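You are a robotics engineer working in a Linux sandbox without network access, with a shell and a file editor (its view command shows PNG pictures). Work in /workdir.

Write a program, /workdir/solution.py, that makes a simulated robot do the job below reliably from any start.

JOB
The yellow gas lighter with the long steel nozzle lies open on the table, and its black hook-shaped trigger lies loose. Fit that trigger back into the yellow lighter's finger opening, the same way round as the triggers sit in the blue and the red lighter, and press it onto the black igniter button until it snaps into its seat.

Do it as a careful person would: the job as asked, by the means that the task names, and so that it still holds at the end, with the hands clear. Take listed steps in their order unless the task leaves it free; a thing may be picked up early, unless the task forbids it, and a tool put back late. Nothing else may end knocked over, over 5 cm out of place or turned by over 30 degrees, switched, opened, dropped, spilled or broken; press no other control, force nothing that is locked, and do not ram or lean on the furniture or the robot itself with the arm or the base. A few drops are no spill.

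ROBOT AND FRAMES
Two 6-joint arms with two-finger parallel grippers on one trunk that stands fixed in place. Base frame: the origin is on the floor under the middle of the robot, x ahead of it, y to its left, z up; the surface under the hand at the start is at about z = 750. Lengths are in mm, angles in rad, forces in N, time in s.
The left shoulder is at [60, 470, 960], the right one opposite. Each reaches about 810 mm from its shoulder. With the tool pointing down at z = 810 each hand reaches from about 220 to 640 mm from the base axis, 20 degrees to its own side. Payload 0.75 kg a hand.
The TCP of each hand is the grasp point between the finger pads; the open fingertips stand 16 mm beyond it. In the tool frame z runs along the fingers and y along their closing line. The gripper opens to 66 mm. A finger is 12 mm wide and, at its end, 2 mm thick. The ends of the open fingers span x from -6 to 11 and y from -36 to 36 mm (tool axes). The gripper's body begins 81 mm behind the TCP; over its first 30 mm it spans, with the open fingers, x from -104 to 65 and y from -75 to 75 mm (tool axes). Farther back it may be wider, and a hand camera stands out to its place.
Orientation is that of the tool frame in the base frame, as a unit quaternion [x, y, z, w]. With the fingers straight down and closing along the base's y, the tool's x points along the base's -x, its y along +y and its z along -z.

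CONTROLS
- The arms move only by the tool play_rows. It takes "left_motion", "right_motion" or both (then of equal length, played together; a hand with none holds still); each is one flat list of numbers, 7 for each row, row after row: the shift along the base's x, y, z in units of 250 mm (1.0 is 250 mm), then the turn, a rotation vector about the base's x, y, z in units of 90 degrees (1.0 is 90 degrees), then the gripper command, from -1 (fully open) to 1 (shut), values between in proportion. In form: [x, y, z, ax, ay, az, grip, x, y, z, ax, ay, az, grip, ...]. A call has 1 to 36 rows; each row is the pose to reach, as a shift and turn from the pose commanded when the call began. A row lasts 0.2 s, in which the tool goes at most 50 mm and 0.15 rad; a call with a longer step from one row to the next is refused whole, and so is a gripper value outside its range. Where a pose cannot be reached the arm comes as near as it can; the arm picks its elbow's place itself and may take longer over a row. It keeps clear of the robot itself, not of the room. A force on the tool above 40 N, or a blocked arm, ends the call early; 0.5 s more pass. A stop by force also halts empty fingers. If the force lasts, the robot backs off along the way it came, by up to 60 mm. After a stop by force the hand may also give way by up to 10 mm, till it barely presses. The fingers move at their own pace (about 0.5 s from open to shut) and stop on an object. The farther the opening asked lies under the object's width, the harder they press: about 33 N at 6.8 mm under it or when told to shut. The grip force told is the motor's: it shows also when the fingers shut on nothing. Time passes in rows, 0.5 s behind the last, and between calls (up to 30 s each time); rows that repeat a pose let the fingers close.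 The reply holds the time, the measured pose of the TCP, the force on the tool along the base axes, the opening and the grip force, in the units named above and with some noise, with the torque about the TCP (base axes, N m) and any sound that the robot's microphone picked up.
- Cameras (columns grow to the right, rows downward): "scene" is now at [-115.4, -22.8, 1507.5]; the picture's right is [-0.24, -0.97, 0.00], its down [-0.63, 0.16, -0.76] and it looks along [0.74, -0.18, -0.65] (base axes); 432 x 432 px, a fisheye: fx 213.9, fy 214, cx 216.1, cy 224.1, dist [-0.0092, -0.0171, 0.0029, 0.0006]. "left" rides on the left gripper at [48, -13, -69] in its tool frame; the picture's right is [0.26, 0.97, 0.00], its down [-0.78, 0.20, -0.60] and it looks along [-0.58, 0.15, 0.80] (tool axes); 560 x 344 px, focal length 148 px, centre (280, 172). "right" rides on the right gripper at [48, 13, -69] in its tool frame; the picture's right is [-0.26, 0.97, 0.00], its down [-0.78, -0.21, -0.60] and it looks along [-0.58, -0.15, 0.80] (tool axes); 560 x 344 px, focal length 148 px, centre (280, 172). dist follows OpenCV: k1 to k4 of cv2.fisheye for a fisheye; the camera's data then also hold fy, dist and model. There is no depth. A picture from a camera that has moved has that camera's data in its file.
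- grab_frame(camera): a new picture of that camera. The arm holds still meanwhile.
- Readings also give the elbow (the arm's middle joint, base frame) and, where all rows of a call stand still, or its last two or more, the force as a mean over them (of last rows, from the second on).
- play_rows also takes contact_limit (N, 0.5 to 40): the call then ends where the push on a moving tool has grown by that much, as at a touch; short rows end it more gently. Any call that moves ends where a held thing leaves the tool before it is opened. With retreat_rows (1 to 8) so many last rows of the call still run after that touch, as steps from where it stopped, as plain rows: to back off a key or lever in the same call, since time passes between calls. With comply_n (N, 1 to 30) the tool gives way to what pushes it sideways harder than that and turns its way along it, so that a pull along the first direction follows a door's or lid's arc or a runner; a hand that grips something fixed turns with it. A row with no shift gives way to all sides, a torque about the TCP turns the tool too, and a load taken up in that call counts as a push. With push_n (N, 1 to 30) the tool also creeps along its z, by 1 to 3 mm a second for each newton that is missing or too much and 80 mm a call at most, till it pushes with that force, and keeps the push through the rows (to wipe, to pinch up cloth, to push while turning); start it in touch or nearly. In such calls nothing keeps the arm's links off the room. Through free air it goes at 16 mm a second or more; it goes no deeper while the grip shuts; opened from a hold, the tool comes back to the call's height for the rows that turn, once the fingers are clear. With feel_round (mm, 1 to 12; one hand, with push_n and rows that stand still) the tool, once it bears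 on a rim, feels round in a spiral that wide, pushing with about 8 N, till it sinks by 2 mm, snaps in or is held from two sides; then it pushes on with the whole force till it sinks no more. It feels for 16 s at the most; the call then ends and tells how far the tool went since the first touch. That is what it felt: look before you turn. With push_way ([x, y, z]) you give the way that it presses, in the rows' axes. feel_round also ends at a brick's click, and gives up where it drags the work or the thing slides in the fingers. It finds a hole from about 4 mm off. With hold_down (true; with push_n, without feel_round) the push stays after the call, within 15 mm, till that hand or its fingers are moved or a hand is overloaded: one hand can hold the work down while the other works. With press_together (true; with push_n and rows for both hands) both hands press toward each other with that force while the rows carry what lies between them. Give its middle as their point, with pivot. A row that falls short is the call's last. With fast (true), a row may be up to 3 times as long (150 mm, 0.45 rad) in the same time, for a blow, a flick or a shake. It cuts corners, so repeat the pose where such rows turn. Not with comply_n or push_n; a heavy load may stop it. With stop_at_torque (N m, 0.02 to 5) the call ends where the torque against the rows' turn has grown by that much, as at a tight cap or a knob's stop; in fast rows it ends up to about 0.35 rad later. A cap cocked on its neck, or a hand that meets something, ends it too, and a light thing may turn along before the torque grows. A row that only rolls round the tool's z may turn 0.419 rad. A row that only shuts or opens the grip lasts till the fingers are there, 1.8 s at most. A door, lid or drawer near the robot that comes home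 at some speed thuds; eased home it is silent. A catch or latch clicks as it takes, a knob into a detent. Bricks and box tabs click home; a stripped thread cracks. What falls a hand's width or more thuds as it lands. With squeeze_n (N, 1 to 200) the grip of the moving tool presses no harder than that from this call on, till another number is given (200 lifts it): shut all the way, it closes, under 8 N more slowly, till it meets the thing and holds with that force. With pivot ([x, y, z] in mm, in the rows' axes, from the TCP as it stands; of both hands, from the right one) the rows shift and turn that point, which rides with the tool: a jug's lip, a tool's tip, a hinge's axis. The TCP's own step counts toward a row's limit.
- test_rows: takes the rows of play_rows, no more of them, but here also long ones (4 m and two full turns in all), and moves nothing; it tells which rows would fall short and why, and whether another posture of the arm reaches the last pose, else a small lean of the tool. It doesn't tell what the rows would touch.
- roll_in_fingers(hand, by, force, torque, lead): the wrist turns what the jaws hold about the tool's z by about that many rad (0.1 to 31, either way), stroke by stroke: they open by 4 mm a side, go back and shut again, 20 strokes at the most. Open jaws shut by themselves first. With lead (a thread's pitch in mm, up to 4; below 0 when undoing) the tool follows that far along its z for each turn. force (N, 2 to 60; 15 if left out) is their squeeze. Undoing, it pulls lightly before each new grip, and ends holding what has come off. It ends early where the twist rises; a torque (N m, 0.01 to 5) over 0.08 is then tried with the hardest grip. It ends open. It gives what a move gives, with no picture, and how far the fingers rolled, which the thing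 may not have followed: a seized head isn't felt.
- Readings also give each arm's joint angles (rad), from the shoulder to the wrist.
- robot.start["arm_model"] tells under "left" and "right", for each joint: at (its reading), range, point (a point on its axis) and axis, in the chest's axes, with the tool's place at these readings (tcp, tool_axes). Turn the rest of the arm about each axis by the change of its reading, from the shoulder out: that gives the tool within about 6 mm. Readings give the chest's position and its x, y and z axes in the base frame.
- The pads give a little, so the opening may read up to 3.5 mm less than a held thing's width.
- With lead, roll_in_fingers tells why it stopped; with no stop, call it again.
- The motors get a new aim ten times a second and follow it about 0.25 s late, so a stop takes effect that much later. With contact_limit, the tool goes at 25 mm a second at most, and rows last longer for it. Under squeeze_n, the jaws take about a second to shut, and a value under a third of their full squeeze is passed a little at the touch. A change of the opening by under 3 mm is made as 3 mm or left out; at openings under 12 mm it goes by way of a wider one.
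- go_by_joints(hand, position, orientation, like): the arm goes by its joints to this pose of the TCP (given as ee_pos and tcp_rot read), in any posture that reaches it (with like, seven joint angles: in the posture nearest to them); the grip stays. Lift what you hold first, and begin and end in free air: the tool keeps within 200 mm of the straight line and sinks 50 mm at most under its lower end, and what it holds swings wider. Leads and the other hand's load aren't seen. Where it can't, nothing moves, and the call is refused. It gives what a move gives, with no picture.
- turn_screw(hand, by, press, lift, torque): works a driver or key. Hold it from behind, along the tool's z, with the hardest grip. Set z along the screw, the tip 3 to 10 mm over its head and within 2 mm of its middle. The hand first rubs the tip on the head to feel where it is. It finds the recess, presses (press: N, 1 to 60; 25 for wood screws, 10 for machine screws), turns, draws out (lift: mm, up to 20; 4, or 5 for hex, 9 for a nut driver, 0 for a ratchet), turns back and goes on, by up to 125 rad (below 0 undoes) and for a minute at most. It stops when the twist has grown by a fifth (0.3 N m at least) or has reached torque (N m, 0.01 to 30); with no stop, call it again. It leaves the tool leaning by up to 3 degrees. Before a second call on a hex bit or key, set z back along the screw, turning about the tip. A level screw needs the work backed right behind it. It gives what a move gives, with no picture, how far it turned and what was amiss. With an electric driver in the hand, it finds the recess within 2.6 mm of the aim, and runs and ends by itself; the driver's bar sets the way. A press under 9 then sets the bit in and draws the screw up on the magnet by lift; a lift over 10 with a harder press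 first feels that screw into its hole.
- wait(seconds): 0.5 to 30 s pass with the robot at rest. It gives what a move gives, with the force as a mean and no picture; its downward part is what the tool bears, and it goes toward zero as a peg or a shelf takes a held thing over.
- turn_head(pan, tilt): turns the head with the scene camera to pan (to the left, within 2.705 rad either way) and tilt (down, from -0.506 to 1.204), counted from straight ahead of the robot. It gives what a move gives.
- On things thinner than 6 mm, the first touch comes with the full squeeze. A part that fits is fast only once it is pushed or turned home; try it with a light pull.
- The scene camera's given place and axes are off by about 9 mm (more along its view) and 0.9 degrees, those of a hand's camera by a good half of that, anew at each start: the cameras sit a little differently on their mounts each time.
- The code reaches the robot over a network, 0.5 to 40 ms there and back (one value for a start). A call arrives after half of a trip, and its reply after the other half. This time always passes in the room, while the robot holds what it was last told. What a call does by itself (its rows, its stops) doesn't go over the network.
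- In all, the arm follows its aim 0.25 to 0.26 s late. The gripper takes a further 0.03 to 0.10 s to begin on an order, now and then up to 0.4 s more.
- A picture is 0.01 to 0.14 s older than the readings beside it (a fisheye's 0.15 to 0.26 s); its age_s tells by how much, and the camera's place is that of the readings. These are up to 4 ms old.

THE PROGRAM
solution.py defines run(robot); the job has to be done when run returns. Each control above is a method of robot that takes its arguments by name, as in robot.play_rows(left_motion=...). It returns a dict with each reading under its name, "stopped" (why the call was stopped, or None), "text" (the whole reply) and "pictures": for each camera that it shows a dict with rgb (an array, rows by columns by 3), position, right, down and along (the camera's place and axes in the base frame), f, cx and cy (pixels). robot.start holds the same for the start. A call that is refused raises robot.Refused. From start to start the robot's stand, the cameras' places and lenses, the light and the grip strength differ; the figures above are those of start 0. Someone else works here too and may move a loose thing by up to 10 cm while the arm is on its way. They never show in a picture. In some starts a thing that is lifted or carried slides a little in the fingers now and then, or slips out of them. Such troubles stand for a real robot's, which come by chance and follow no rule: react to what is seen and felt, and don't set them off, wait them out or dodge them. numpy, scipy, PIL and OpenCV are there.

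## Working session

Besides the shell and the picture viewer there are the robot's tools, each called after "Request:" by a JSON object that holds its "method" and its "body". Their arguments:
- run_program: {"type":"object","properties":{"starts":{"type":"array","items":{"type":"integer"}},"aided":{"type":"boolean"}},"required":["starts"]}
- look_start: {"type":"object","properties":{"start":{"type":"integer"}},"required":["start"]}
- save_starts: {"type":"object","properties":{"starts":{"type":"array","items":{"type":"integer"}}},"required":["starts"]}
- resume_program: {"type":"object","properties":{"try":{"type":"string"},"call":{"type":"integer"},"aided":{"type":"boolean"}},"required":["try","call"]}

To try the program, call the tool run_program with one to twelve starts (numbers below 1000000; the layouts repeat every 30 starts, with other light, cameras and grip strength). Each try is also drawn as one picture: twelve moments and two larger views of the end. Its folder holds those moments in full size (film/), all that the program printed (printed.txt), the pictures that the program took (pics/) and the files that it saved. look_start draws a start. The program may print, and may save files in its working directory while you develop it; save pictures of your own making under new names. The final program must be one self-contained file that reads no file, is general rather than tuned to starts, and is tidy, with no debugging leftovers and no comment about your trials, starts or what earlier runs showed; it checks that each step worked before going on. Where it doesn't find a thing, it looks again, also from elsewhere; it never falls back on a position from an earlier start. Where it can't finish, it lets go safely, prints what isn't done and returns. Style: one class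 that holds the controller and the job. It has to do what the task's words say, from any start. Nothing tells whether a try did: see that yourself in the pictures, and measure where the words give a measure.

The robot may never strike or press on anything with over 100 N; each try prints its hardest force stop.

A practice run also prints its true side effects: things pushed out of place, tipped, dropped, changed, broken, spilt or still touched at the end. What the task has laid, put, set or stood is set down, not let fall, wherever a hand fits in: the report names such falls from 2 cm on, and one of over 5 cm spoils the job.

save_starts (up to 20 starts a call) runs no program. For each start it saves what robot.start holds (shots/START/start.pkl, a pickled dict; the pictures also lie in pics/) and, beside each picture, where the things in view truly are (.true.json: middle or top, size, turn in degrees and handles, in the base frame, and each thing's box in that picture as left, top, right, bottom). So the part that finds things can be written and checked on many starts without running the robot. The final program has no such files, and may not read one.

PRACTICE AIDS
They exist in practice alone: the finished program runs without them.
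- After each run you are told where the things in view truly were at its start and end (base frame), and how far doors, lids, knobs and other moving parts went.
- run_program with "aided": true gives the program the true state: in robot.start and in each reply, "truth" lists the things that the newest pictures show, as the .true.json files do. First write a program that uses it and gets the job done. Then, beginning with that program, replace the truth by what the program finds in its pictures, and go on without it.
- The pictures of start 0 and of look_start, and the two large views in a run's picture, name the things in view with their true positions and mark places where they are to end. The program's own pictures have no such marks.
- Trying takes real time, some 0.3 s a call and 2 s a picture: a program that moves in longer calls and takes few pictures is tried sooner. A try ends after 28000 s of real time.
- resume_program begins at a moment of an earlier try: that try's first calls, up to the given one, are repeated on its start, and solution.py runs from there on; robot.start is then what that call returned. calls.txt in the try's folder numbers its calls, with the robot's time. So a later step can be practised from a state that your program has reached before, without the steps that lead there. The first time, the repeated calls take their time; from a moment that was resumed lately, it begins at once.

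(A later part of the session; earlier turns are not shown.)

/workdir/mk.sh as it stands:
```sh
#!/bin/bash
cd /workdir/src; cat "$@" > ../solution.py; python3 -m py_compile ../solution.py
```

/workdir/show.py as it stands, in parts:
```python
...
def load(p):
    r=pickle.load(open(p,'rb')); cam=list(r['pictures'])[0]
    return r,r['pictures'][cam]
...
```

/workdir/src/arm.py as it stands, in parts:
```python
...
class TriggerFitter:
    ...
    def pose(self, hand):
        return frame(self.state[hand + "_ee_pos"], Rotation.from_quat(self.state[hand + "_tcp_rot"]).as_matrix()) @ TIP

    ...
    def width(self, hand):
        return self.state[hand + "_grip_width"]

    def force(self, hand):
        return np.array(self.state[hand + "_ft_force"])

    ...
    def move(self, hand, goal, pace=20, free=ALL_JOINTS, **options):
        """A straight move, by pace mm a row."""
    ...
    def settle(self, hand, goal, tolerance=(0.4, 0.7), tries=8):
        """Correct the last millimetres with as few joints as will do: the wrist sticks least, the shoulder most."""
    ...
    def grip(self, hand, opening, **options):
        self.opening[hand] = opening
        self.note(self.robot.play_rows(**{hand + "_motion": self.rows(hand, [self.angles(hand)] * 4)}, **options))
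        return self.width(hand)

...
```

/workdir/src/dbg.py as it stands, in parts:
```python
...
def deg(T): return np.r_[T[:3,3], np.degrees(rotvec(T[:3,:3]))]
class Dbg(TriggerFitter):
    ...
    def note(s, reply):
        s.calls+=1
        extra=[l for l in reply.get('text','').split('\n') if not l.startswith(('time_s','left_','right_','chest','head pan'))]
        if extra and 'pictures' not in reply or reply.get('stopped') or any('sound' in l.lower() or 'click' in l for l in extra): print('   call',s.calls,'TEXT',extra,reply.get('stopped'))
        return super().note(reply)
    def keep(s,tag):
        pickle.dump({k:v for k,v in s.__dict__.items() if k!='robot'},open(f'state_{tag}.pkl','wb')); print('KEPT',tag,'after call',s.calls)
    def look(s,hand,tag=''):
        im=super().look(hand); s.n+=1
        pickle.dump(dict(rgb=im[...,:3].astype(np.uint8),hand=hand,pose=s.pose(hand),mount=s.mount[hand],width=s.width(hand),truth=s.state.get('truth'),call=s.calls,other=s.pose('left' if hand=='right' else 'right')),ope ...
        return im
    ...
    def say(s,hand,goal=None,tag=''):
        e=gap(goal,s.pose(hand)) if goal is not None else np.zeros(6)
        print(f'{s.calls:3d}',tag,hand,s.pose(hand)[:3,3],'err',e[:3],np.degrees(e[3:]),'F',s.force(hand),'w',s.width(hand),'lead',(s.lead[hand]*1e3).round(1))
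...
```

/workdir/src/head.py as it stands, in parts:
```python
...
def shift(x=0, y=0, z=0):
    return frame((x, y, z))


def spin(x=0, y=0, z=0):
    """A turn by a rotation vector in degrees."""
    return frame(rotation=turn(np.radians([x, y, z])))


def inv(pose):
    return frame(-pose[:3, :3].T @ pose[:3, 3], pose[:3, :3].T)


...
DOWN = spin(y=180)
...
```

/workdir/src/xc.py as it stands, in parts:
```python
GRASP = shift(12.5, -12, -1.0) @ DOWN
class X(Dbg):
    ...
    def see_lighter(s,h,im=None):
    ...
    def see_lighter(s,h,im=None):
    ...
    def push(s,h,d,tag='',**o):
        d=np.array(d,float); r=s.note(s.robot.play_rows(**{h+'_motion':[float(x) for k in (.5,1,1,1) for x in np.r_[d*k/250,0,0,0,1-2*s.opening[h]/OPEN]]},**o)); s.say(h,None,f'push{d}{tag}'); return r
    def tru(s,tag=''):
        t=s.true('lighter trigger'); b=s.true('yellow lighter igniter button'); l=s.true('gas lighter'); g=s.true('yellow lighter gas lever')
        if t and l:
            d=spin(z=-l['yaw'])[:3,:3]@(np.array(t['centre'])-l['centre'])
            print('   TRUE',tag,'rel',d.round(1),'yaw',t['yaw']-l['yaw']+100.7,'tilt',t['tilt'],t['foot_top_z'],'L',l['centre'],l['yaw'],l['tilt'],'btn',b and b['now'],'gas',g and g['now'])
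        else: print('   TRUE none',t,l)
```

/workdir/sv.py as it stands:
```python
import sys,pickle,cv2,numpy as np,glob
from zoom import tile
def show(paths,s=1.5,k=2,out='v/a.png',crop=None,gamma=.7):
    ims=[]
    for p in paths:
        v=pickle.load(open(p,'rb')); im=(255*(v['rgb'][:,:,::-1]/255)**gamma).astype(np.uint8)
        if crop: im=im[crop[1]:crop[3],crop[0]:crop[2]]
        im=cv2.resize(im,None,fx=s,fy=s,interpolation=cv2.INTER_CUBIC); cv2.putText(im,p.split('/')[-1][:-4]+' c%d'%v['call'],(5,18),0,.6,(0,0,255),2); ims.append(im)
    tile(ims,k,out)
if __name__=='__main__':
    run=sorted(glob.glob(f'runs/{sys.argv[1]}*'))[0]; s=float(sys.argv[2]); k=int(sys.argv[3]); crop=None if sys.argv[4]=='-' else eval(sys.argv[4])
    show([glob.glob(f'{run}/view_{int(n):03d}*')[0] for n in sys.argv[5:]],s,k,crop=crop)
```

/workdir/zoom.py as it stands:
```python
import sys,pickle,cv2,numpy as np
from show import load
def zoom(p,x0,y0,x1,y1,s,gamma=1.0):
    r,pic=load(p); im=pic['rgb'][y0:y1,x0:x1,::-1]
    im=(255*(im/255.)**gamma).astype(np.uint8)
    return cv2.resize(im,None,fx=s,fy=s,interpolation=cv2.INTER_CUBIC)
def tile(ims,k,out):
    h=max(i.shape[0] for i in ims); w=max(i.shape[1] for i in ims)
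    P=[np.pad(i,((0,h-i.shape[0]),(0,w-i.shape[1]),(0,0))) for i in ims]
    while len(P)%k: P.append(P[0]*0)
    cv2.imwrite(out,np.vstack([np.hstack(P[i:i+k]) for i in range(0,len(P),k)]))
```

Request:
{"method": "resume_program", "body": {"try": "015_start0", "call": 98, "aided": true}}

```text
start 0: the program ran to its end; ended at 150 s after 57 calls; force stops 0; side effects: none; picture: runs/019_start0/film.png
truly, at the start (base frame, mm): yellow lighter igniter button middle [277.0, 111.0, 759.0], slid to -0.0 (shut 0.0, open 4.0); lighter trigger middle [385.0, 13.0, 754.0], turned -90.0 degrees; ignition wire middle [305.0, 108.0, 761.0]; gas lighter middle [331.0, 105.0, 757.0], turned 0.0 degrees; gas hose middle [298.0, 105.0, 756.0]; yellow lighter gas lever middle [266.0, 101.0, 761.0], slid to -0.0 (shut 0.0, open 4.0); tape roll middle [572.0, 345.0, 763.0], turned -70.0 degrees; lighter cover middle [548.0, 184.0, 755.0], turned 58.0 degrees; small screwdriver middle [575.0, -7.0, 758.0], turned 51.0 degrees; tweezers middle [505.0, 476.0, 754.0], turned -8.0 degrees; lighter cover middle [525.0, -243.0, 764.0], turned 3.0 degrees; lighter trigger middle [548.0, -239.0, 759.0], turned -90.0 degrees; gas lighter middle [581.0, -240.0, 757.0], turned 3.0 degrees; pliers middle [498.0, 562.0, 758.0], turned -22.0 degrees; tape tile middle [635.0, 425.0, 751.0], turned -82.0 degrees; lighter collar middle [640.0, -16.0, 759.0], turned -174.0 degrees
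truly, at the end (base frame, mm): yellow lighter igniter button middle [270.0, 113.0, 759.0], slid to -0.0 (shut 0.0, open 4.0); ignition wire middle [297.0, 105.0, 756.0]; lighter trigger middle [292.0, 105.0, 759.0], turned -111.0 degrees; gas hose middle [290.0, 103.0, 756.0]; gas lighter middle [323.0, 100.0, 757.0], turned -6.0 degrees; yellow lighter gas lever middle [258.0, 104.0, 761.0], slid to -0.0 (shut 0.0, open 4.0); yellow lighter flame lever middle [247.0, 92.0, 759.0], turned to 0.0 degrees (shut -14.0, open 14.0); nozzle insulator middle [537.0, 45.0, 754.0], turned -62.0 degrees; lighter cover middle [548.0, 184.0, 755.0], turned 58.0 degrees; lighter cover middle [525.0, -243.0, 764.0], turned 3.0 degrees; small screwdriver middle [575.0, -7.0, 758.0], turned 51.0 degrees; lace mat middle [600.0, 100.0, 750.0], its own corners [[476.0, 273.0, 750.0], [476.0, -73.0, 750.0], [724.0, -74.0, 750.0], [724.0, 273.0, 750.0]], 100% lying open; lighter cover middle [535.0, -317.0, 764.0], turned -4.0 degrees; gas lighter middle [581.0, -240.0, 757.0], turned 3.0 degrees; lighter trigger middle [548.0, -239.0, 759.0], turned -90.0 degrees; gas lighter middle [592.0, -320.0, 757.0], turned -4.0 degrees
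truly, parts that move: yellow lighter igniter button slides from 0 (shut) to 4 (open) mm: -0 at the start, -0 to 1.2 on the way, -0 at the end; yellow lighter gas lever slides from 0 (shut) to 4 (open) mm: -0 at the start, -0 to 1.2 on the way, -0 at the end; yellow lighter flame lever turns from -14 (shut) to 14 (open) degrees: 0 at the start, 0 to 0 on the way, 0 at the end
 7.15   6.58]
   TRUE  rel [-31.   1.   2.] yaw -7.299999999999997 tilt 6 [753.0, 765.0] L [331.0, 98.0, 757.0] 0.0 0 btn -0.0 gas -0.0
13 12.2
[-22.8    7.09   6.58]
   TRUE  rel [-33.    1.4   2. ] yaw -0.29999999999999716 tilt 7 [753.0, 764.0] L [331.0, 98.0, 757.0] -1.0 0 btn 0.1 gas -0.0
20 15.4
[-23.16   6.46   6.87]
   TRUE  rel [-33.1   1.3   2. ] yaw -3.299999999999997 tilt 5 [753.0, 765.0] L [331.0, 97.0, 757.0] -3.0 0 btn 1.0 gas 1.1
   TRUE closed rel [-31.1   1.4   2. ] yaw -8.299999999999997 tilt 6 [754.0, 764.0] L [330.0, 97.0, 757.0] -3.0 0 btn -0.0 gas -0.0
7.5 15 True [-22.24   7.65  14.94   0.08   1.17 -90.55]
   TRUE  rel [-31.1   1.4   2. ] yaw -8.299999999999997 tilt 6 [754.0, 764.0] L [330.0, 97.0, 757.0] -3.0 0 btn -0.0 gas -0.0
7.5 6 True [-24.52   6.84   5.32  -1.    -1.15 -90.21]
   TRUE  rel [-31.1   1.4   2. ] yaw -8.299999999999997 tilt 6 [754.0, 764.0] L [330.0, 97.0, 757.0] -3.0 0 btn -0.0 gas -0.0
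8 8.0
[-22.73   7.05   5.32]
   TRUE  rel [-33.2   2.3   2. ] yaw -1.2999999999999972 tilt 6 [753.0, 765.0] L [328.0, 97.0, 757.0] -3.0 0 btn -0.0 gas -0.0
13 11.8
[-22.73   6.63   5.23]
   TRUE  rel [-33.2   1.7   2. ] yaw -2.299999999999997 tilt 6 [753.0, 765.0] L [328.0, 97.0, 757.0] -4.0 0 btn 0.1 gas 0.0
20 14.1
[-23.17   6.27   5.53]
   TRUE  rel [-34.3   1.4   1. ] yaw -2.299999999999997 tilt 5 [754.0, 765.0] L [328.0, 96.0, 758.0] -6.0 0 btn 1.2 gas 1.2
   TRUE closed rel [-32.3   2.2   2. ] yaw -3.299999999999997 tilt 6 [753.0, 765.0] L [327.0, 97.0, 757.0] -5.0 0 btn -0.0 gas -0.0
9 15 True [-22.37   8.66  15.58  -0.68   1.82 -90.62]
   TRUE  rel [-32.3   2.2   2. ] yaw -3.299999999999997 tilt 6 [753.0, 765.0] L [327.0, 97.0, 757.0] -5.0 0 btn -0.0 gas -0.0
9 6 True [-21.13   8.71   5.65  -1.21  -0.25 -90.75]
   TRUE  rel [-32.3   2.2   2. ] yaw -3.299999999999997 tilt 6 [753.0, 765.0] L [327.0, 97.0, 757.0] -5.0 0 btn -0.0 gas -0.0
8 8.0
[-19.12   8.45   5.64]
   TRUE  rel [-32.3   1.6   2. ] yaw -2.299999999999997 tilt 6 [754.0, 764.0] L [326.0, 97.0, 757.0] -6.0 0 btn -0.0 gas -0.0
13 10.9
[-18.74   7.93   5.75]
   TRUE  rel [-33.5   1.3   2. ] yaw -1.2999999999999972 tilt 6 [753.0, 765.0] L [326.0, 97.0, 757.0] -8.0 0 btn 0.4 gas 0.3
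20 14.7
[-18.41   6.14   6.04]
   TRUE  rel [-33.5   0.8   1. ] yaw -2.299999999999997 tilt 7 [753.0, 765.0] L [325.0, 98.0, 758.0] -9.0 0 btn 1.0 gas 1.0
   TRUE closed rel [-31.4   1.7   2. ] yaw -4.299999999999997 tilt 6 [754.0, 764.0] L [323.0, 100.0, 757.0] -6.0 0 btn -0.0 gas -0.0
```

```bash
cd /workdir; cat > src/x6.py <<'E'
def run(robot):
    c=X(robot,'/workdir/runs/010_start0/state_hover.pkl'); h='left'; c.calls=0; c.verbose=False
    c.L[h]=shift(334,110.6,748)@spin(2.4,-.7,-.5); c.G=inv(GRASP@shift(.03,-.42,.64)@spin(0,-.2,-1.35))
    r='right'; H=lambda x,y,z: shift(331+x,100+y,750+z)@spin(x=42)@DOWN
    c.opening[r]=24
    c.move(r,H(112,-150,110)); c.say(r); c.look(r)
    c.move(r,H(112,-25,45),10); c.say(r,H(112,-25,45)); c.look(r); c.look(h)
    g=H(112,-10,25); c.settle(r,g,(1,1)); c.say(r,g); c.look(r); c.tru()
    c.keep('r')
E
./mk.sh head.py arm.py dbg.py xc.py x6.py
```

```text
(no output)
```

Request:
{"method": "resume_program", "body": {"try": "010_start0", "call": 48, "aided": true}}

```text
start 0: the program ran to its end; ended at 65 s after 14 calls; force stops 0; side effects: lighter trigger is still touched; picture: runs/020_start0/film.png
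truly, at the start (base frame, mm): yellow lighter igniter button middle [277.0, 111.0, 759.0], slid to -0.0 (shut 0.0, open 4.0); lighter trigger middle [385.0, 13.0, 754.0], turned -90.0 degrees; ignition wire middle [305.0, 108.0, 761.0]; gas lighter middle [331.0, 105.0, 757.0], turned 0.0 degrees; gas hose middle [298.0, 105.0, 756.0]; yellow lighter gas lever middle [266.0, 101.0, 761.0], slid to -0.0 (shut 0.0, open 4.0); tape roll middle [572.0, 345.0, 763.0], turned -70.0 degrees; lighter cover middle [548.0, 184.0, 755.0], turned 58.0 degrees; small screwdriver middle [575.0, -7.0, 758.0], turned 51.0 degrees; tweezers middle [505.0, 476.0, 754.0], turned -8.0 degrees; lighter cover middle [525.0, -243.0, 764.0], turned 3.0 degrees; lighter trigger middle [548.0, -239.0, 759.0], turned -90.0 degrees; gas lighter middle [581.0, -240.0, 757.0], turned 3.0 degrees; pliers middle [498.0, 562.0, 758.0], turned -22.0 degrees; tape tile middle [635.0, 425.0, 751.0], turned -82.0 degrees; lighter collar middle [640.0, -16.0, 759.0], turned -174.0 degrees
truly, at the end (base frame, mm): yellow lighter igniter button middle [277.0, 111.0, 759.0], slid to -0.0 (shut 0.0, open 4.0); lighter trigger middle [299.0, 100.0, 779.0], turned -101.0 degrees; ignition wire middle [305.0, 108.0, 761.0]; gas hose middle [298.0, 105.0, 756.0]; gas lighter middle [331.0, 105.0, 757.0], turned 0.0 degrees; yellow lighter gas lever middle [266.0, 101.0, 761.0], slid to -0.0 (shut 0.0, open 4.0); yellow lighter flame lever middle [257.0, 88.0, 759.0], turned to 0.0 degrees (shut -14.0, open 14.0); lighter cover middle [548.0, 184.0, 755.0], turned 58.0 degrees; lace mat middle [600.0, 100.0, 750.0], its own corners [[476.0, 273.0, 750.0], [476.0, -73.0, 750.0], [724.0, -74.0, 750.0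], [724.0, 273.0, 750.0]], 100% lying open; small screwdriver middle [575.0, -7.0, 758.0], turned 51.0 degrees; lighter collar middle [640.0, -16.0, 759.0], turned -174.0 degrees; tape roll middle [572.0, 345.0, 763.0], turned -70.0 degrees; lighter cover middle [525.0, -243.0, 764.0], turned 3.0 degrees; gas lighter middle [581.0, -240.0, 757.0], turned 3.0 degrees; tape tile middle [635.0, 425.0, 751.0], turned -82.0 degrees; tweezers middle [505.0, 476.0, 754.0], turned -8.0 degrees
truly, parts that move: yellow lighter igniter button slides from 0 (shut) to 4 (open) mm: -0 at the start, -0 to -0 on the way, -0 at the end; yellow lighter gas lever slides from 0 (shut) to 4 (open) mm: -0 at the start, -0 to -0 on the way, -0 at the end; yellow lighter flame lever turns from -14 (shut) to 14 (open) degrees: 0 at the start, 0 to 0 on the way, 0 at the end
  1  right [441.01 -51.37 849.69] err [0. 0. 0.] [0. 0. 0.] F [-13.5  -9.8   3.1] w 24.3 lead [-1.8  6.6 -4.   0.4 -0.5 -0.6]
  3  right [444.59  70.63 785.9 ] err [ 1.59 -4.37 -9.1 ] [-0.53  0.61 -0.63] F [-14.  -18.    5.3] w 24.3 lead [ 1.8  6.8 -4.  -0.8  1.8  0.6]
 13  right [445.77  92.68 781.21] err [2.77 2.68 6.21] [1.33 1.41 0.17] F [17.   4.  -8.5] w 24.3 lead [ 0.8 -6.8  4.   1.2 -1.8 -2. ]
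   TRUE  rel [-32.  -5.  22.] yaw -0.29999999999999716 tilt 4 [773.0, 785.0] L [331.0, 105.0, 757.0] 0.0 0 btn -0.0 gas -0.0
KEPT r after call 14
```

```bash
cd /workdir; rm -f v/a.png; ls runs/020_start0; python3 sv.py 020 1.4 2 - 14 15 16 17
```

```text
calls.txt
film
film.png
pics
plays.pkl
printed.txt
solution.py
state_r.pkl
view_014_right.pkl
view_015_right.pkl
view_016_left.pkl
view_017_right.pkl
```

View /workdir/v/a.png

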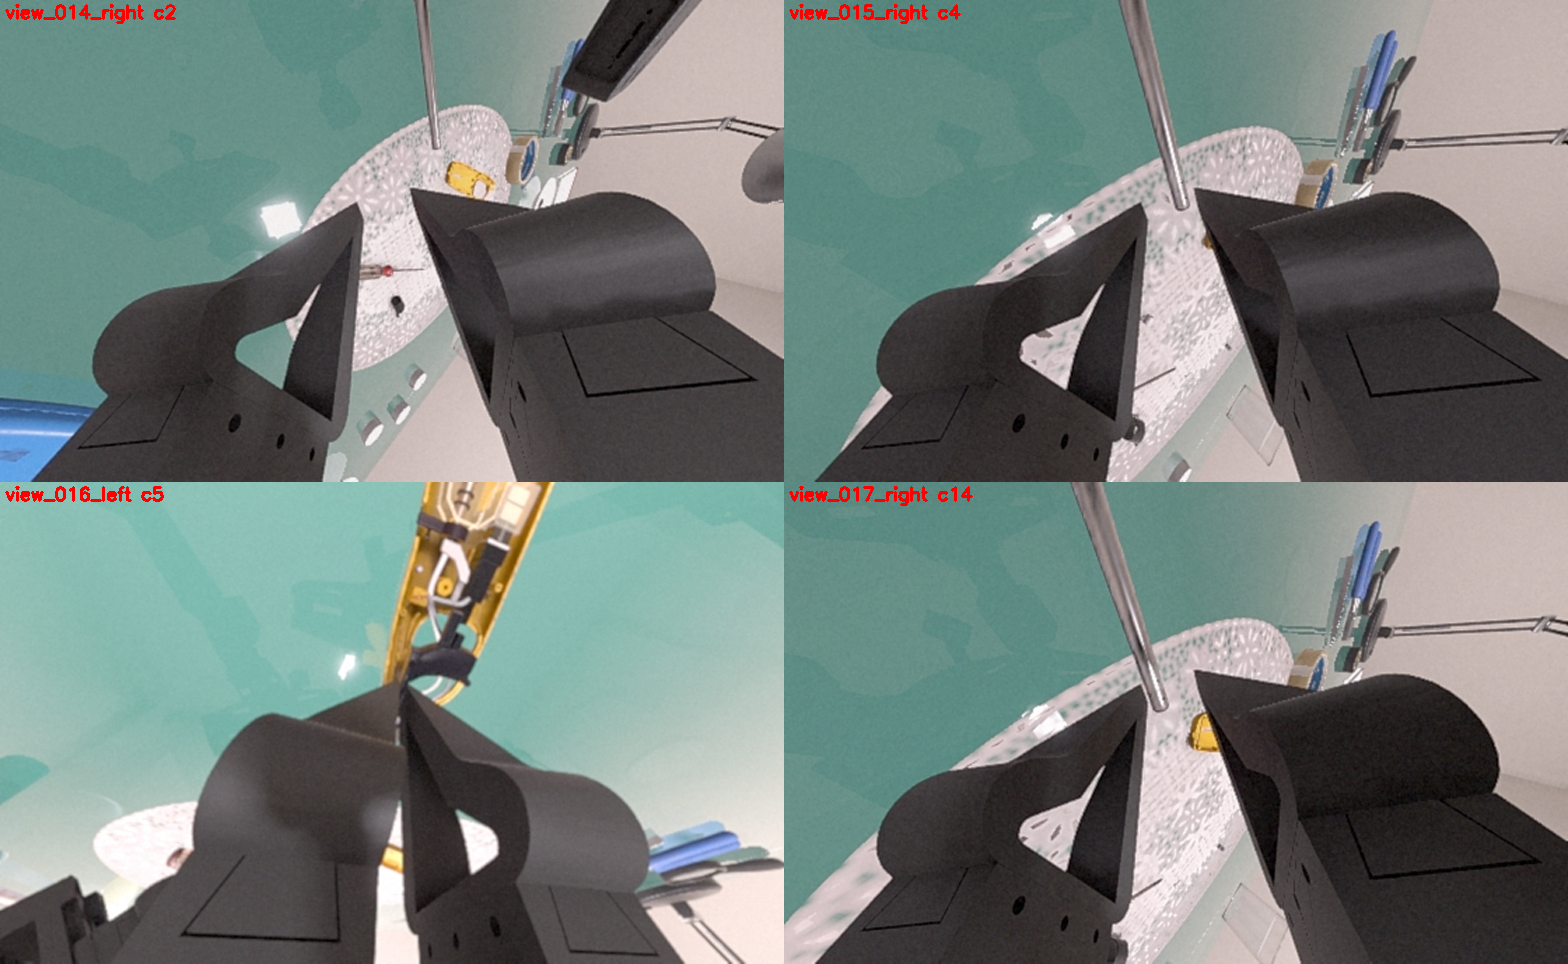

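```bash
cd /workdir; rm -f v/a.png; ls runs/020_start0/film; python3 -c "
import cv2,glob
f=sorted(glob.glob('runs/020_start0/film/*'))[-1]; im=cv2.imread(f); print(im.shape)
h,w=im.shape[:2]; c=im[int(h*.42):int(h*.85),int(w*.1):int(w*.75)]; c=(255*(c/255)**.55).astype('uint8'); cv2.imwrite('v/a.png',cv2.resize(c,None,fx=5,fy=5,interpolation=cv2.INTER_CUBIC))"; python3 - <<'E'
import pickle,numpy as np
np.set_printoptions(precision=1,suppress=True,linewidth=200)
for p in pickle.load(open('/workdir/runs/020_start0/plays.pkl','rb'))[-10:]: print(p['hand'],p['q0'].round(2),'want',(p['path'][-1]-p['q0'])*1e3,'got',(p['q1']-p['q0'])*1e3,p['F'][:3])
E
```

```text
00_46s.png
01_46s.png
02_53s.png
03_53s.png
04_53s.png
05_53s.png
06_60s.png
07_60s.png
08_60s.png
09_60s.png
10_65s.png
11_65s.png
(400, 640, 3)
right [ 0.7 -0.   2.   0.   1.1  0.7] want [-108.8  638.  -497.6  884.7 -380.8 -691.8] got [-106.5  650.5 -485.4  890.9 -396.3 -695.2] [-13.5  -9.8   3.1]
right [0.6 0.6 1.5 0.9 0.8 0. ] want [ 181.8  372.8 -519.3 -134.4  -23.6  295.7] got [ 176.1  385.  -516.  -134.8  -27.   299.3] [-14.  -18.    5.3]
right [0.8 1.  1.  0.8 0.7 0.3] want [  24.    72.7 -104.1  -17.8    3.4   30.9] got [ 15.5  83.9 -93.5 -15.9  -2.2  29.9] [-16.6 -23.2   6.9]
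right [0.8 1.1 0.9 0.8 0.7 0.4] want [  0.    0.  -25.5  29.   28.5 -26.1] got [ -2.6  17.4 -31.   17.2  32.  -11.3] [-19.6 -26.6   2.3]
right [0.8 1.1 0.9 0.8 0.8 0.3] want [ 11.2 -28.6  20.4 -19.  -26.4  12.3] got [  2.8  -1.5   4.6 -10.8 -26.    4.8] [ 26.1  17.5 -10.8]
right [0.8 1.1 0.9 0.8 0.7 0.3] want [  8.4 -27.1  15.8  -8.2  -0.4   7.5] got [  2.  -12.7  21.2  -9.4  -3.5  14.6] [ 29.9  18.6 -15.8]
right [0.8 1.1 0.9 0.8 0.7 0.4] want [  0.    0.  -33.1   8.7  35.7 -11.1] got [ -3.1  -0.2 -22.3  -7.4  32.4  -0.2] [ -7.1 -20.6  -9.6]
right [0.8 1.1 0.9 0.7 0.8 0.4] want [  0.    0.    0.   47.7  -5.8 -41. ] got [ -3.    0.7  -2.4  39.8  -1.3 -38.5] [ -2.2 -15.9  -8.9]
right [0.8 1.1 0.9 0.8 0.8 0.3] want [  8.8   0.  -14.7 -43.9   7.9  46.9] got [  2.5   0.1 -26.8 -30.    8.4  43.1] [ -3.9 -18.1  -9.4]
right [0.8 1.1 0.9 0.8 0.8 0.4] want [  0.    0.   23.4  29.3  -4.7 -37.3] got [ -0.1  -0.8   7.9  26.7  -2.6 -13.1] [17.   4.  -8.5]
```

View /workdir/v/a.png

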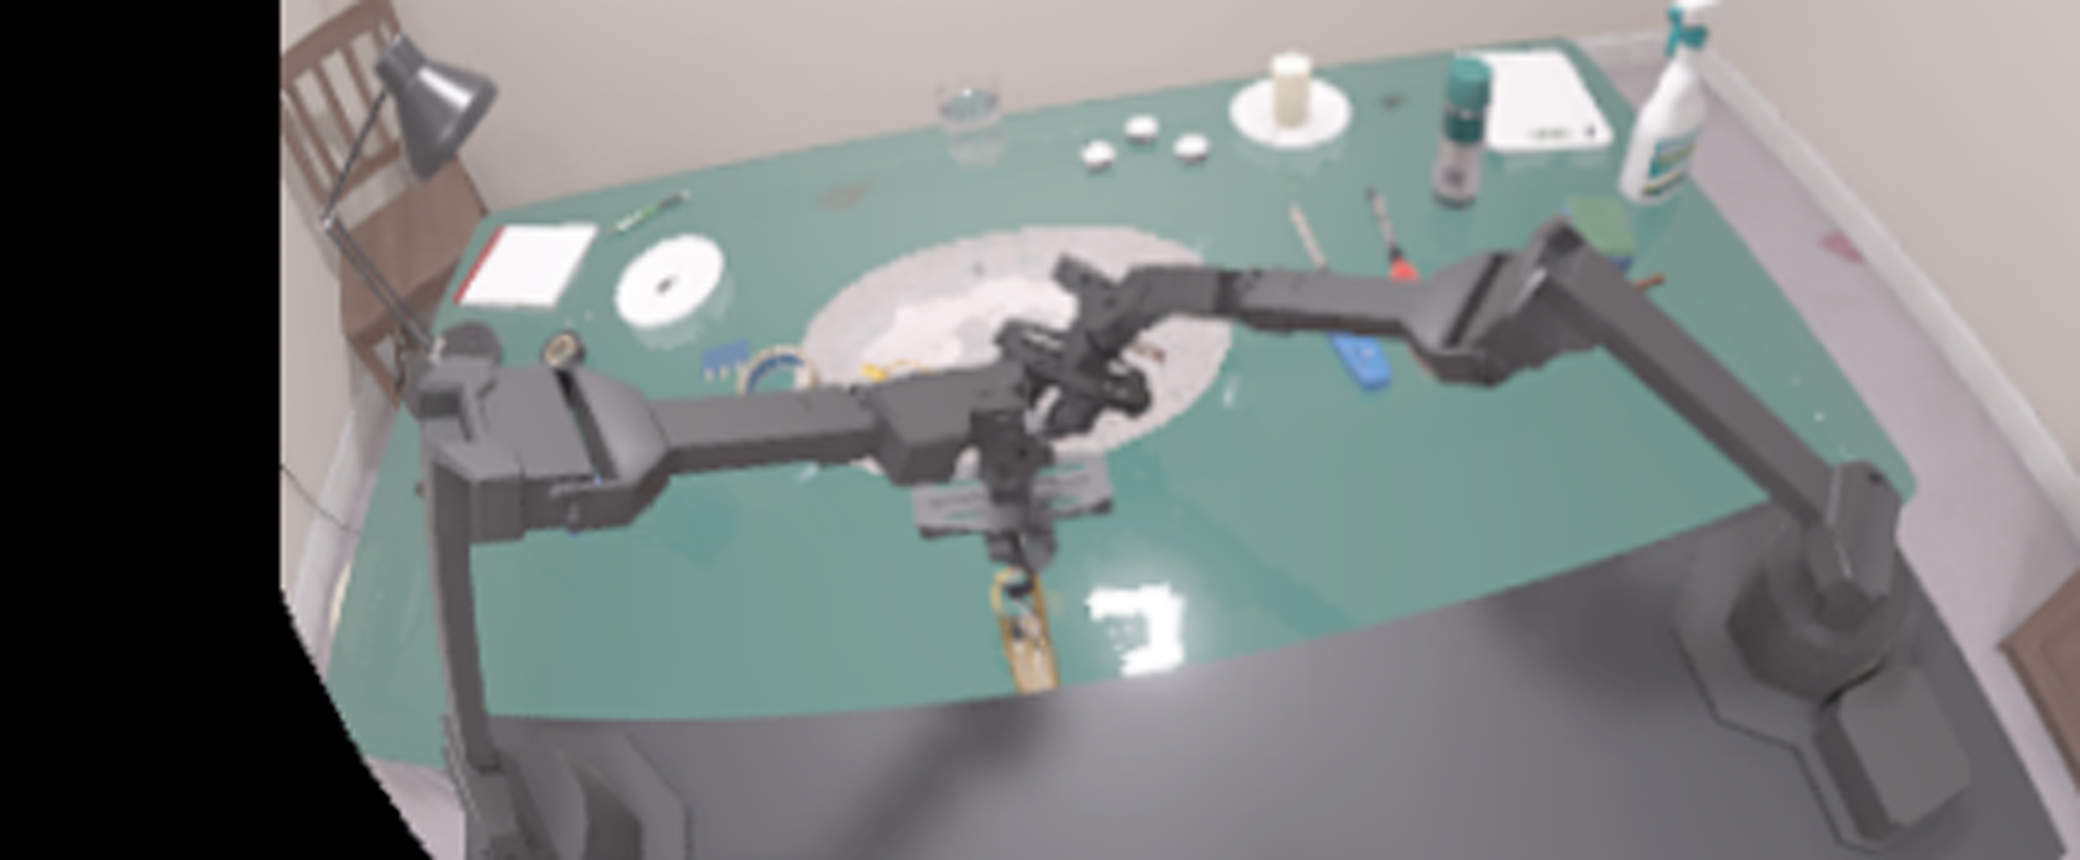

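```bash
cd /workdir; cat > src/x4.py <<'E'
def run(robot):
    c=X(robot,'/workdir/runs/015_start0/state_over.pkl'); h='left'; c.calls=0; c.verbose=False
    rel=lambda: deg(inv(c.L[h])@c.pose(h)@inv(DOWN))
    P=shift(-23,6.5,0)@spin(z=-90)@DOWN
    for up in (15,7):
        g=c.L[h]@shift(z=up)@P; ok=c.settle(h,g,(.5,1),tries=8); c.see_lighter(h); print(up,ok,rel()); c.tru()
    for w in (8,13,17,21,25,30):
        print(w,c.grip(h,w),c.force(h)); c.see_lighter(h); print(rel()[:3]); c.tru()
    c.note(robot.wait(seconds=3)); c.see_lighter(h); print(c.width(h),rel()[:3]); c.tru()
    c.keep('spread')
    for k in range(3): c.push(h,[0,0,-3]); c.see_lighter(h); print(c.width(h),rel()[:3]); c.tru()
    for k in range(5): c.push(h,[0,0,3]); c.see_lighter(h); print(c.width(h),rel()[:3]); c.tru()
    c.grip(h,0); c.look(h); c.tru('closed')
E
./mk.sh head.py arm.py dbg.py xc.py x4.py
```

```text
(no output)
```

Request:
{"method": "resume_program", "body": {"try": "015_start0", "call": 98, "aided": true}}

```text
start 0: the program ran to its end; ended at 143 s after 47 calls; force stops 0; side effects: lighter is still touched; picture: runs/021_start0/film.png
truly, at the start (base frame, mm): yellow lighter igniter button middle [277.0, 111.0, 759.0], slid to -0.0 (shut 0.0, open 4.0); lighter trigger middle [385.0, 13.0, 754.0], turned -90.0 degrees; ignition wire middle [305.0, 108.0, 761.0]; gas lighter middle [331.0, 105.0, 757.0], turned 0.0 degrees; gas hose middle [298.0, 105.0, 756.0]; yellow lighter gas lever middle [266.0, 101.0, 761.0], slid to -0.0 (shut 0.0, open 4.0); tape roll middle [572.0, 345.0, 763.0], turned -70.0 degrees; lighter cover middle [548.0, 184.0, 755.0], turned 58.0 degrees; small screwdriver middle [575.0, -7.0, 758.0], turned 51.0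 degrees; tweezers middle [505.0, 476.0, 754.0], turned -8.0 degrees; lighter cover middle [525.0, -243.0, 764.0], turned 3.0 degrees; lighter trigger middle [548.0, -239.0, 759.0], turned -90.0 degrees; gas lighter middle [581.0, -240.0, 757.0], turned 3.0 degrees; pliers middle [498.0, 562.0, 758.0], turned -22.0 degrees; tape tile middle [635.0, 425.0, 751.0], turned -82.0 degrees; lighter collar middle [640.0, -16.0, 759.0], turned -174.0 degrees
truly, at the end (base frame, mm): yellow lighter igniter button middle [270.0, 106.0, 760.0], slid to -0.0 (shut 0.0, open 4.0); ignition wire middle [297.0, 101.0, 756.0]; lighter trigger middle [293.0, 100.0, 760.0], turned -109.0 degrees; gas hose middle [291.0, 98.0, 756.0]; gas lighter middle [324.0, 99.0, 758.0], turned 0.0 degrees; yellow lighter gas lever middle [258.0, 96.0, 761.0], slid to -0.0 (shut 0.0, open 4.0); yellow lighter flame lever middle [249.0, 83.0, 759.0], turned to 0.0 degrees (shut -14.0, open 14.0); nozzle insulator middle [537.0, 45.0, 754.0], turned -62.0 degrees; lighter cover middle [548.0, 184.0, 755.0], turned 58.0 degrees; small screwdriver middle [575.0, -7.0, 758.0], turned 51.0 degrees; lighter cover middle [525.0, -243.0, 764.0], turned 3.0 degrees; lace mat middle [600.0, 100.0, 750.0], its own corners [[476.0, 273.0, 750.0], [476.0, -73.0, 750.0], [724.0, -74.0, 750.0], [724.0, 273.0, 750.0]], 100% lying open; lighter cover middle [535.0, -317.0, 764.0], turned -4.0 degrees; gas lighter middle [581.0, -240.0, 757.0], turned 3.0 degrees; lighter trigger middle [548.0, -239.0, 759.0], turned -90.0 degrees; gas lighter middle [592.0, -320.0, 757.0], turned -4.0 degrees
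truly, parts that move: yellow lighter igniter button slides from 0 (shut) to 4 (open) mm: -0 at the start, -0 to 4 on the way, -0 at the end; yellow lighter gas lever slides from 0 (shut) to 4 (open) mm: -0 at the start, -0 to 4 on the way, -0 at the end; yellow lighter flame lever turns from -14 (shut) to 14 (open) degrees: 0 at the start, 0 to 0 on the way, 0 at the end
0, 758.0] -3.0 1 btn 4.0 gas 4.0
KEPT spread after call 29
 30 push[ 0.  0. -3.] left [314.15 109.76 756.9 ] err [0. 0. 0.] [0. 0. 0.] F [-4.5  6.6  6.3] w 19.5 lead [-0.4  6.2 -0.5 -1.2 -5.2  0.6]
19.5 [-24.63   6.66   7.78]
   TRUE  rel [-37.1   1.1   1. ] yaw -3.299999999999997 tilt 5 [753.0, 765.0] L [334.0, 97.0, 758.0] -3.0 1 btn 4.0 gas 4.0
 32 push[ 0.  0. -3.] left [314.69 109.64 756.69] err [0. 0. 0.] [0. 0. 0.] F [-5.8  8.9 11.6] w 19.8 lead [-0.4  6.2 -0.5 -1.2 -5.2  0.6]
19.8 [-24.53   6.57   7.56]
   TRUE  rel [-37.1   1.1   1. ] yaw -3.299999999999997 tilt 5 [753.0, 765.0] L [335.0, 97.0, 758.0] -3.0 1 btn 4.0 gas 4.0
 34 push[ 0.  0. -3.] left [315.33 108.69 756.68] err [0. 0. 0.] [0. 0. 0.] F [-6.7 11.1 15.6] w 19.8 lead [-0.4  6.2 -0.5 -1.2 -5.2  0.6]
19.8 [-24.45   6.51   7.56]
   TRUE  rel [-37.1   0.4   2. ] yaw -2.299999999999997 tilt 5 [753.0, 765.0] L [335.0, 96.0, 757.0] -4.0 0 btn 4.0 gas 4.0
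 36 push[0. 0. 3.] left [315.44 108.39 756.68] err [0. 0. 0.] [0. 0. 0.] F [-7.   8.3 11.1] w 19.8 lead [-0.4  6.2 -0.5 -1.2 -5.2  0.6]
19.8 [-24.38   6.49   7.56]
   TRUE  rel [-36.1   0.5   2. ] yaw -2.299999999999997 tilt 6 [753.0, 765.0] L [335.0, 96.0, 757.0] -4.0 0 btn 4.0 gas 4.0
 38 push[0. 0. 3.] left [315.44 108.39 756.78] err [0. 0. 0.] [0. 0. 0.] F [-6.3  8.2  5.7] w 19.8 lead [-0.4  6.2 -0.5 -1.2 -5.2  0.6]
19.8 [-24.44   6.48   7.64]
   TRUE  rel [-36.1   0.5   2. ] yaw -2.299999999999997 tilt 6 [753.0, 765.0] L [335.0, 96.0, 757.0] -4.0 0 btn 4.0 gas 4.0
 40 push[0. 0. 3.] left [314.97 109.26 757.  ] err [0. 0. 0.] [0. 0. 0.] F [-3.3  6.5  3.4] w 19.8 lead [-0.4  6.2 -0.5 -1.2 -5.2  0.6]
19.8 [-24.44   6.54   7.81]
   TRUE  rel [-37.1   0.4   1. ] yaw -2.299999999999997 tilt 6 [753.0, 765.0] L [335.0, 96.0, 758.0] -4.0 0 btn 4.0 gas 4.0
 42 push[0. 0. 3.] left [314.27 110.26 756.72] err [0. 0. 0.] [0. 0. 0.] F [-1.2  0.5 -0.1] w 19.8 lead [-0.4  6.2 -0.5 -1.2 -5.2  0.6]
19.8 [-24.42   6.4    7.48]
   TRUE  rel [-36.1   0.5   1. ] yaw -2.299999999999997 tilt 6 [753.0, 765.0] L [334.0, 97.0, 758.0] -4.0 1 btn 4.0 gas 4.0
 44 push[0. 0. 3.] left [313.45 111.57 757.25] err [0. 0. 0.] [0. 0. 0.] F [ 1.4 -0.4 -2.3] w 19.8 lead [-0.4  6.2 -0.5 -1.2 -5.2  0.6]
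19.8 [-24.42   6.54   7.95]
   TRUE  rel [-37.1   0.4   2. ] yaw -2.299999999999997 tilt 5 [754.0, 766.0] L [334.0, 99.0, 758.0] -4.0 1 btn 4.0 gas 4.0
   TRUE closed rel [-31.   1.   2.] yaw -8.299999999999997 tilt 5 [754.0, 765.0] L [324.0, 99.0, 758.0] 0.0 2 btn -0.0 gas -0.0
```

```bash
cd /workdir; cut -c1-170 runs/021_start0/printed.txt | head -40
```

```text
15 True [-23.15   6.36  15.22   0.17  -0.24 -90.03]
   TRUE  rel [-31.   1.   2.] yaw -7.299999999999997 tilt 6 [753.0, 766.0] L [332.0, 99.0, 757.0] 0.0 0 btn -0.0 gas -0.0
7 True [-23.35   6.94   6.95   0.43   1.15 -89.88]
   TRUE  rel [-31.   1.   2.] yaw -7.299999999999997 tilt 6 [753.0, 765.0] L [332.0, 99.0, 757.0] 0.0 0 btn -0.0 gas -0.0
8 8.0 [0.4 0.  0.6]
[-23.19   7.12   6.85]
   TRUE  rel [-31.   1.   2.] yaw -6.299999999999997 tilt 6 [753.0, 765.0] L [332.0, 99.0, 757.0] 0.0 0 btn -0.0 gas -0.0
13 12.2 [ 0.5 -1.4  1.3]
[-22.84   7.5    6.84]
   TRUE  rel [-33.   1.   1.] yaw -1.2999999999999972 tilt 7 [753.0, 764.0] L [332.0, 99.0, 758.0] 0.0 0 btn 0.1 gas -0.0
17 14.1 [ 2.2 -5.3  1.1]
[-22.95   6.86   6.95]
   TRUE  rel [-33.   1.   2.] yaw -3.299999999999997 tilt 6 [754.0, 764.0] L [332.0, 99.0, 757.0] 0.0 0 btn 0.6 gas 0.6
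21 15.4 [ 2.3 -4.4  0.3]
[-23.34   6.71   7.35]
   TRUE  rel [-34.    0.8   1. ] yaw -3.299999999999997 tilt 5 [754.0, 765.0] L [332.0, 98.0, 758.0] -2.0 0 btn 1.2 gas 1.3
   call 24 TEXT ["left joints allow a turn about the tool's z of: [2.443, -3.491]", 'heard: click'] None
25 18.6 [ 1.9 -3.6  1.9]
[-24.62   6.57   7.54]
   TRUE  rel [-37.    0.7   1. ] yaw -3.299999999999997 tilt 5 [753.0, 765.0] L [334.0, 98.0, 758.0] -2.0 1 btn 4.0 gas 4.0
30 19.5 [ 2.1 -4.4  0.9]
[-24.58   6.66   7.61]
   TRUE  rel [-37.1   1.1   1. ] yaw -2.299999999999997 tilt 5 [753.0, 765.0] L [334.0, 97.0, 758.0] -3.0 1 btn 4.0 gas 4.0
19.5 [-24.58   6.63   7.69]
   TRUE  rel [-37.1   1.1   1. ] yaw -2.299999999999997 tilt 5 [753.0, 765.0] L [334.0, 97.0, 758.0] -3.0 1 btn 4.0 gas 4.0
KEPT spread after call 29
 30 push[ 0.  0. -3.] left [314.15 109.76 756.9 ] err [0. 0. 0.] [0. 0. 0.] F [-4.5  6.6  6.3] w 19.5 lead [-0.4  6.2 -0.5 -1.2 -5.2  0.6]
19.5 [-24.63   6.66   7.78]
   TRUE  rel [-37.1   1.1   1. ] yaw -3.299999999999997 tilt 5 [753.0, 765.0] L [334.0, 97.0, 758.0] -3.0 1 btn 4.0 gas 4.0
 32 push[ 0.  0. -3.] left [314.69 109.64 756.69] err [0. 0. 0.] [0. 0. 0.] F [-5.8  8.9 11.6] w 19.8 lead [-0.4  6.2 -0.5 -1.2 -5.2  0.6]
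19.8 [-24.53   6.57   7.56]
   TRUE  rel [-37.1   1.1   1. ] yaw -3.299999999999997 tilt 5 [753.0, 765.0] L [335.0, 97.0, 758.0] -3.0 1 btn 4.0 gas 4.0
 34 push[ 0.  0. -3.] left [315.33 108.69 756.68] err [0. 0. 0.] [0. 0. 0.] F [-6.7 11.1 15.6] w 19.8 lead [-0.4  6.2 -0.5 -1.2 -5.2  0.6]
19.8 [-24.45   6.51   7.56]
   TRUE  rel [-37.1   0.4   2. ] yaw -2.299999999999997 tilt 5 [753.0, 765.0] L [335.0, 96.0, 757.0] -4.0 0 btn 4.0 gas 4.0
 36 push[0. 0. 3.] left [315.44 108.39 756.68] err [0. 0. 0.] [0. 0. 0.] F [-7.   8.3 11.1] w 19.8 lead [-0.4  6.2 -0.5 -1.2 -5.2  0.6]
19.8 [-24.38   6.49   7.56]
   TRUE  rel [-36.1   0.5   2. ] yaw -2.299999999999997 tilt 6 [753.0, 765.0] L [335.0, 96.0, 757.0] -4.0 0 btn 4.0 gas 4.0
 38 push[0. 0. 3.] left [315.44 108.39 756.78] err [0. 0. 0.] [0. 0. 0.] F [-6.3  8.2  5.7] w 19.8 lead [-0.4  6.2 -0.5 -1.2 -5.2  0.6]
19.8 [-24.44   6.48   7.64]
```

```bash
cd /workdir; ls; ls src runs; cat mk.sh src/mk.sh 2>/dev/null; wc -l src/*.py
```

```text
__pycache__
an3.py
an4.py
an5.py
an6.py
crop.py
e1.py
e2.py
e3.py
fing.pkl
fing.py
geo.py
hull.py
lib.py
lig.pkl
ligfit.py
mk.sh
ov.py
pics
plot.py
refit_t.py
runs
sfm.py
sfm_L.pkl
shots
show.py
solution.py
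src
start0
sv.py
sv2.py
t1.py
t2.py
t3.py
t4.py
t5.py
t6.py
trig.pkl
trig.py
v
views_L.pkl
vis.py
zoom.py
runs:
002_start1
004_start6
005_start20
006_start20
006_start5
007_start0
008_start0
009_start0
010_start0
011_start0
012_start0
013_start0
014_start0
015_start0
016_start0
017_start0
018_start0
019_start0
020_start0
021_start0

src:
arm.py
dbg.py
head.py
x1.py
x2.py
x3.py
x4.py
x5.py
x6.py
xc.py
#!/bin/bash
cd /workdir/src; cat "$@" > ../solution.py; python3 -m py_compile ../solution.py
  148 src/arm.py
   33 src/dbg.py
  360 src/head.py
   22 src/x1.py
   21 src/x2.py
    9 src/x3.py
   13 src/x4.py
   13 src/x5.py
    9 src/x6.py
   43 src/xc.py
  671 total
```

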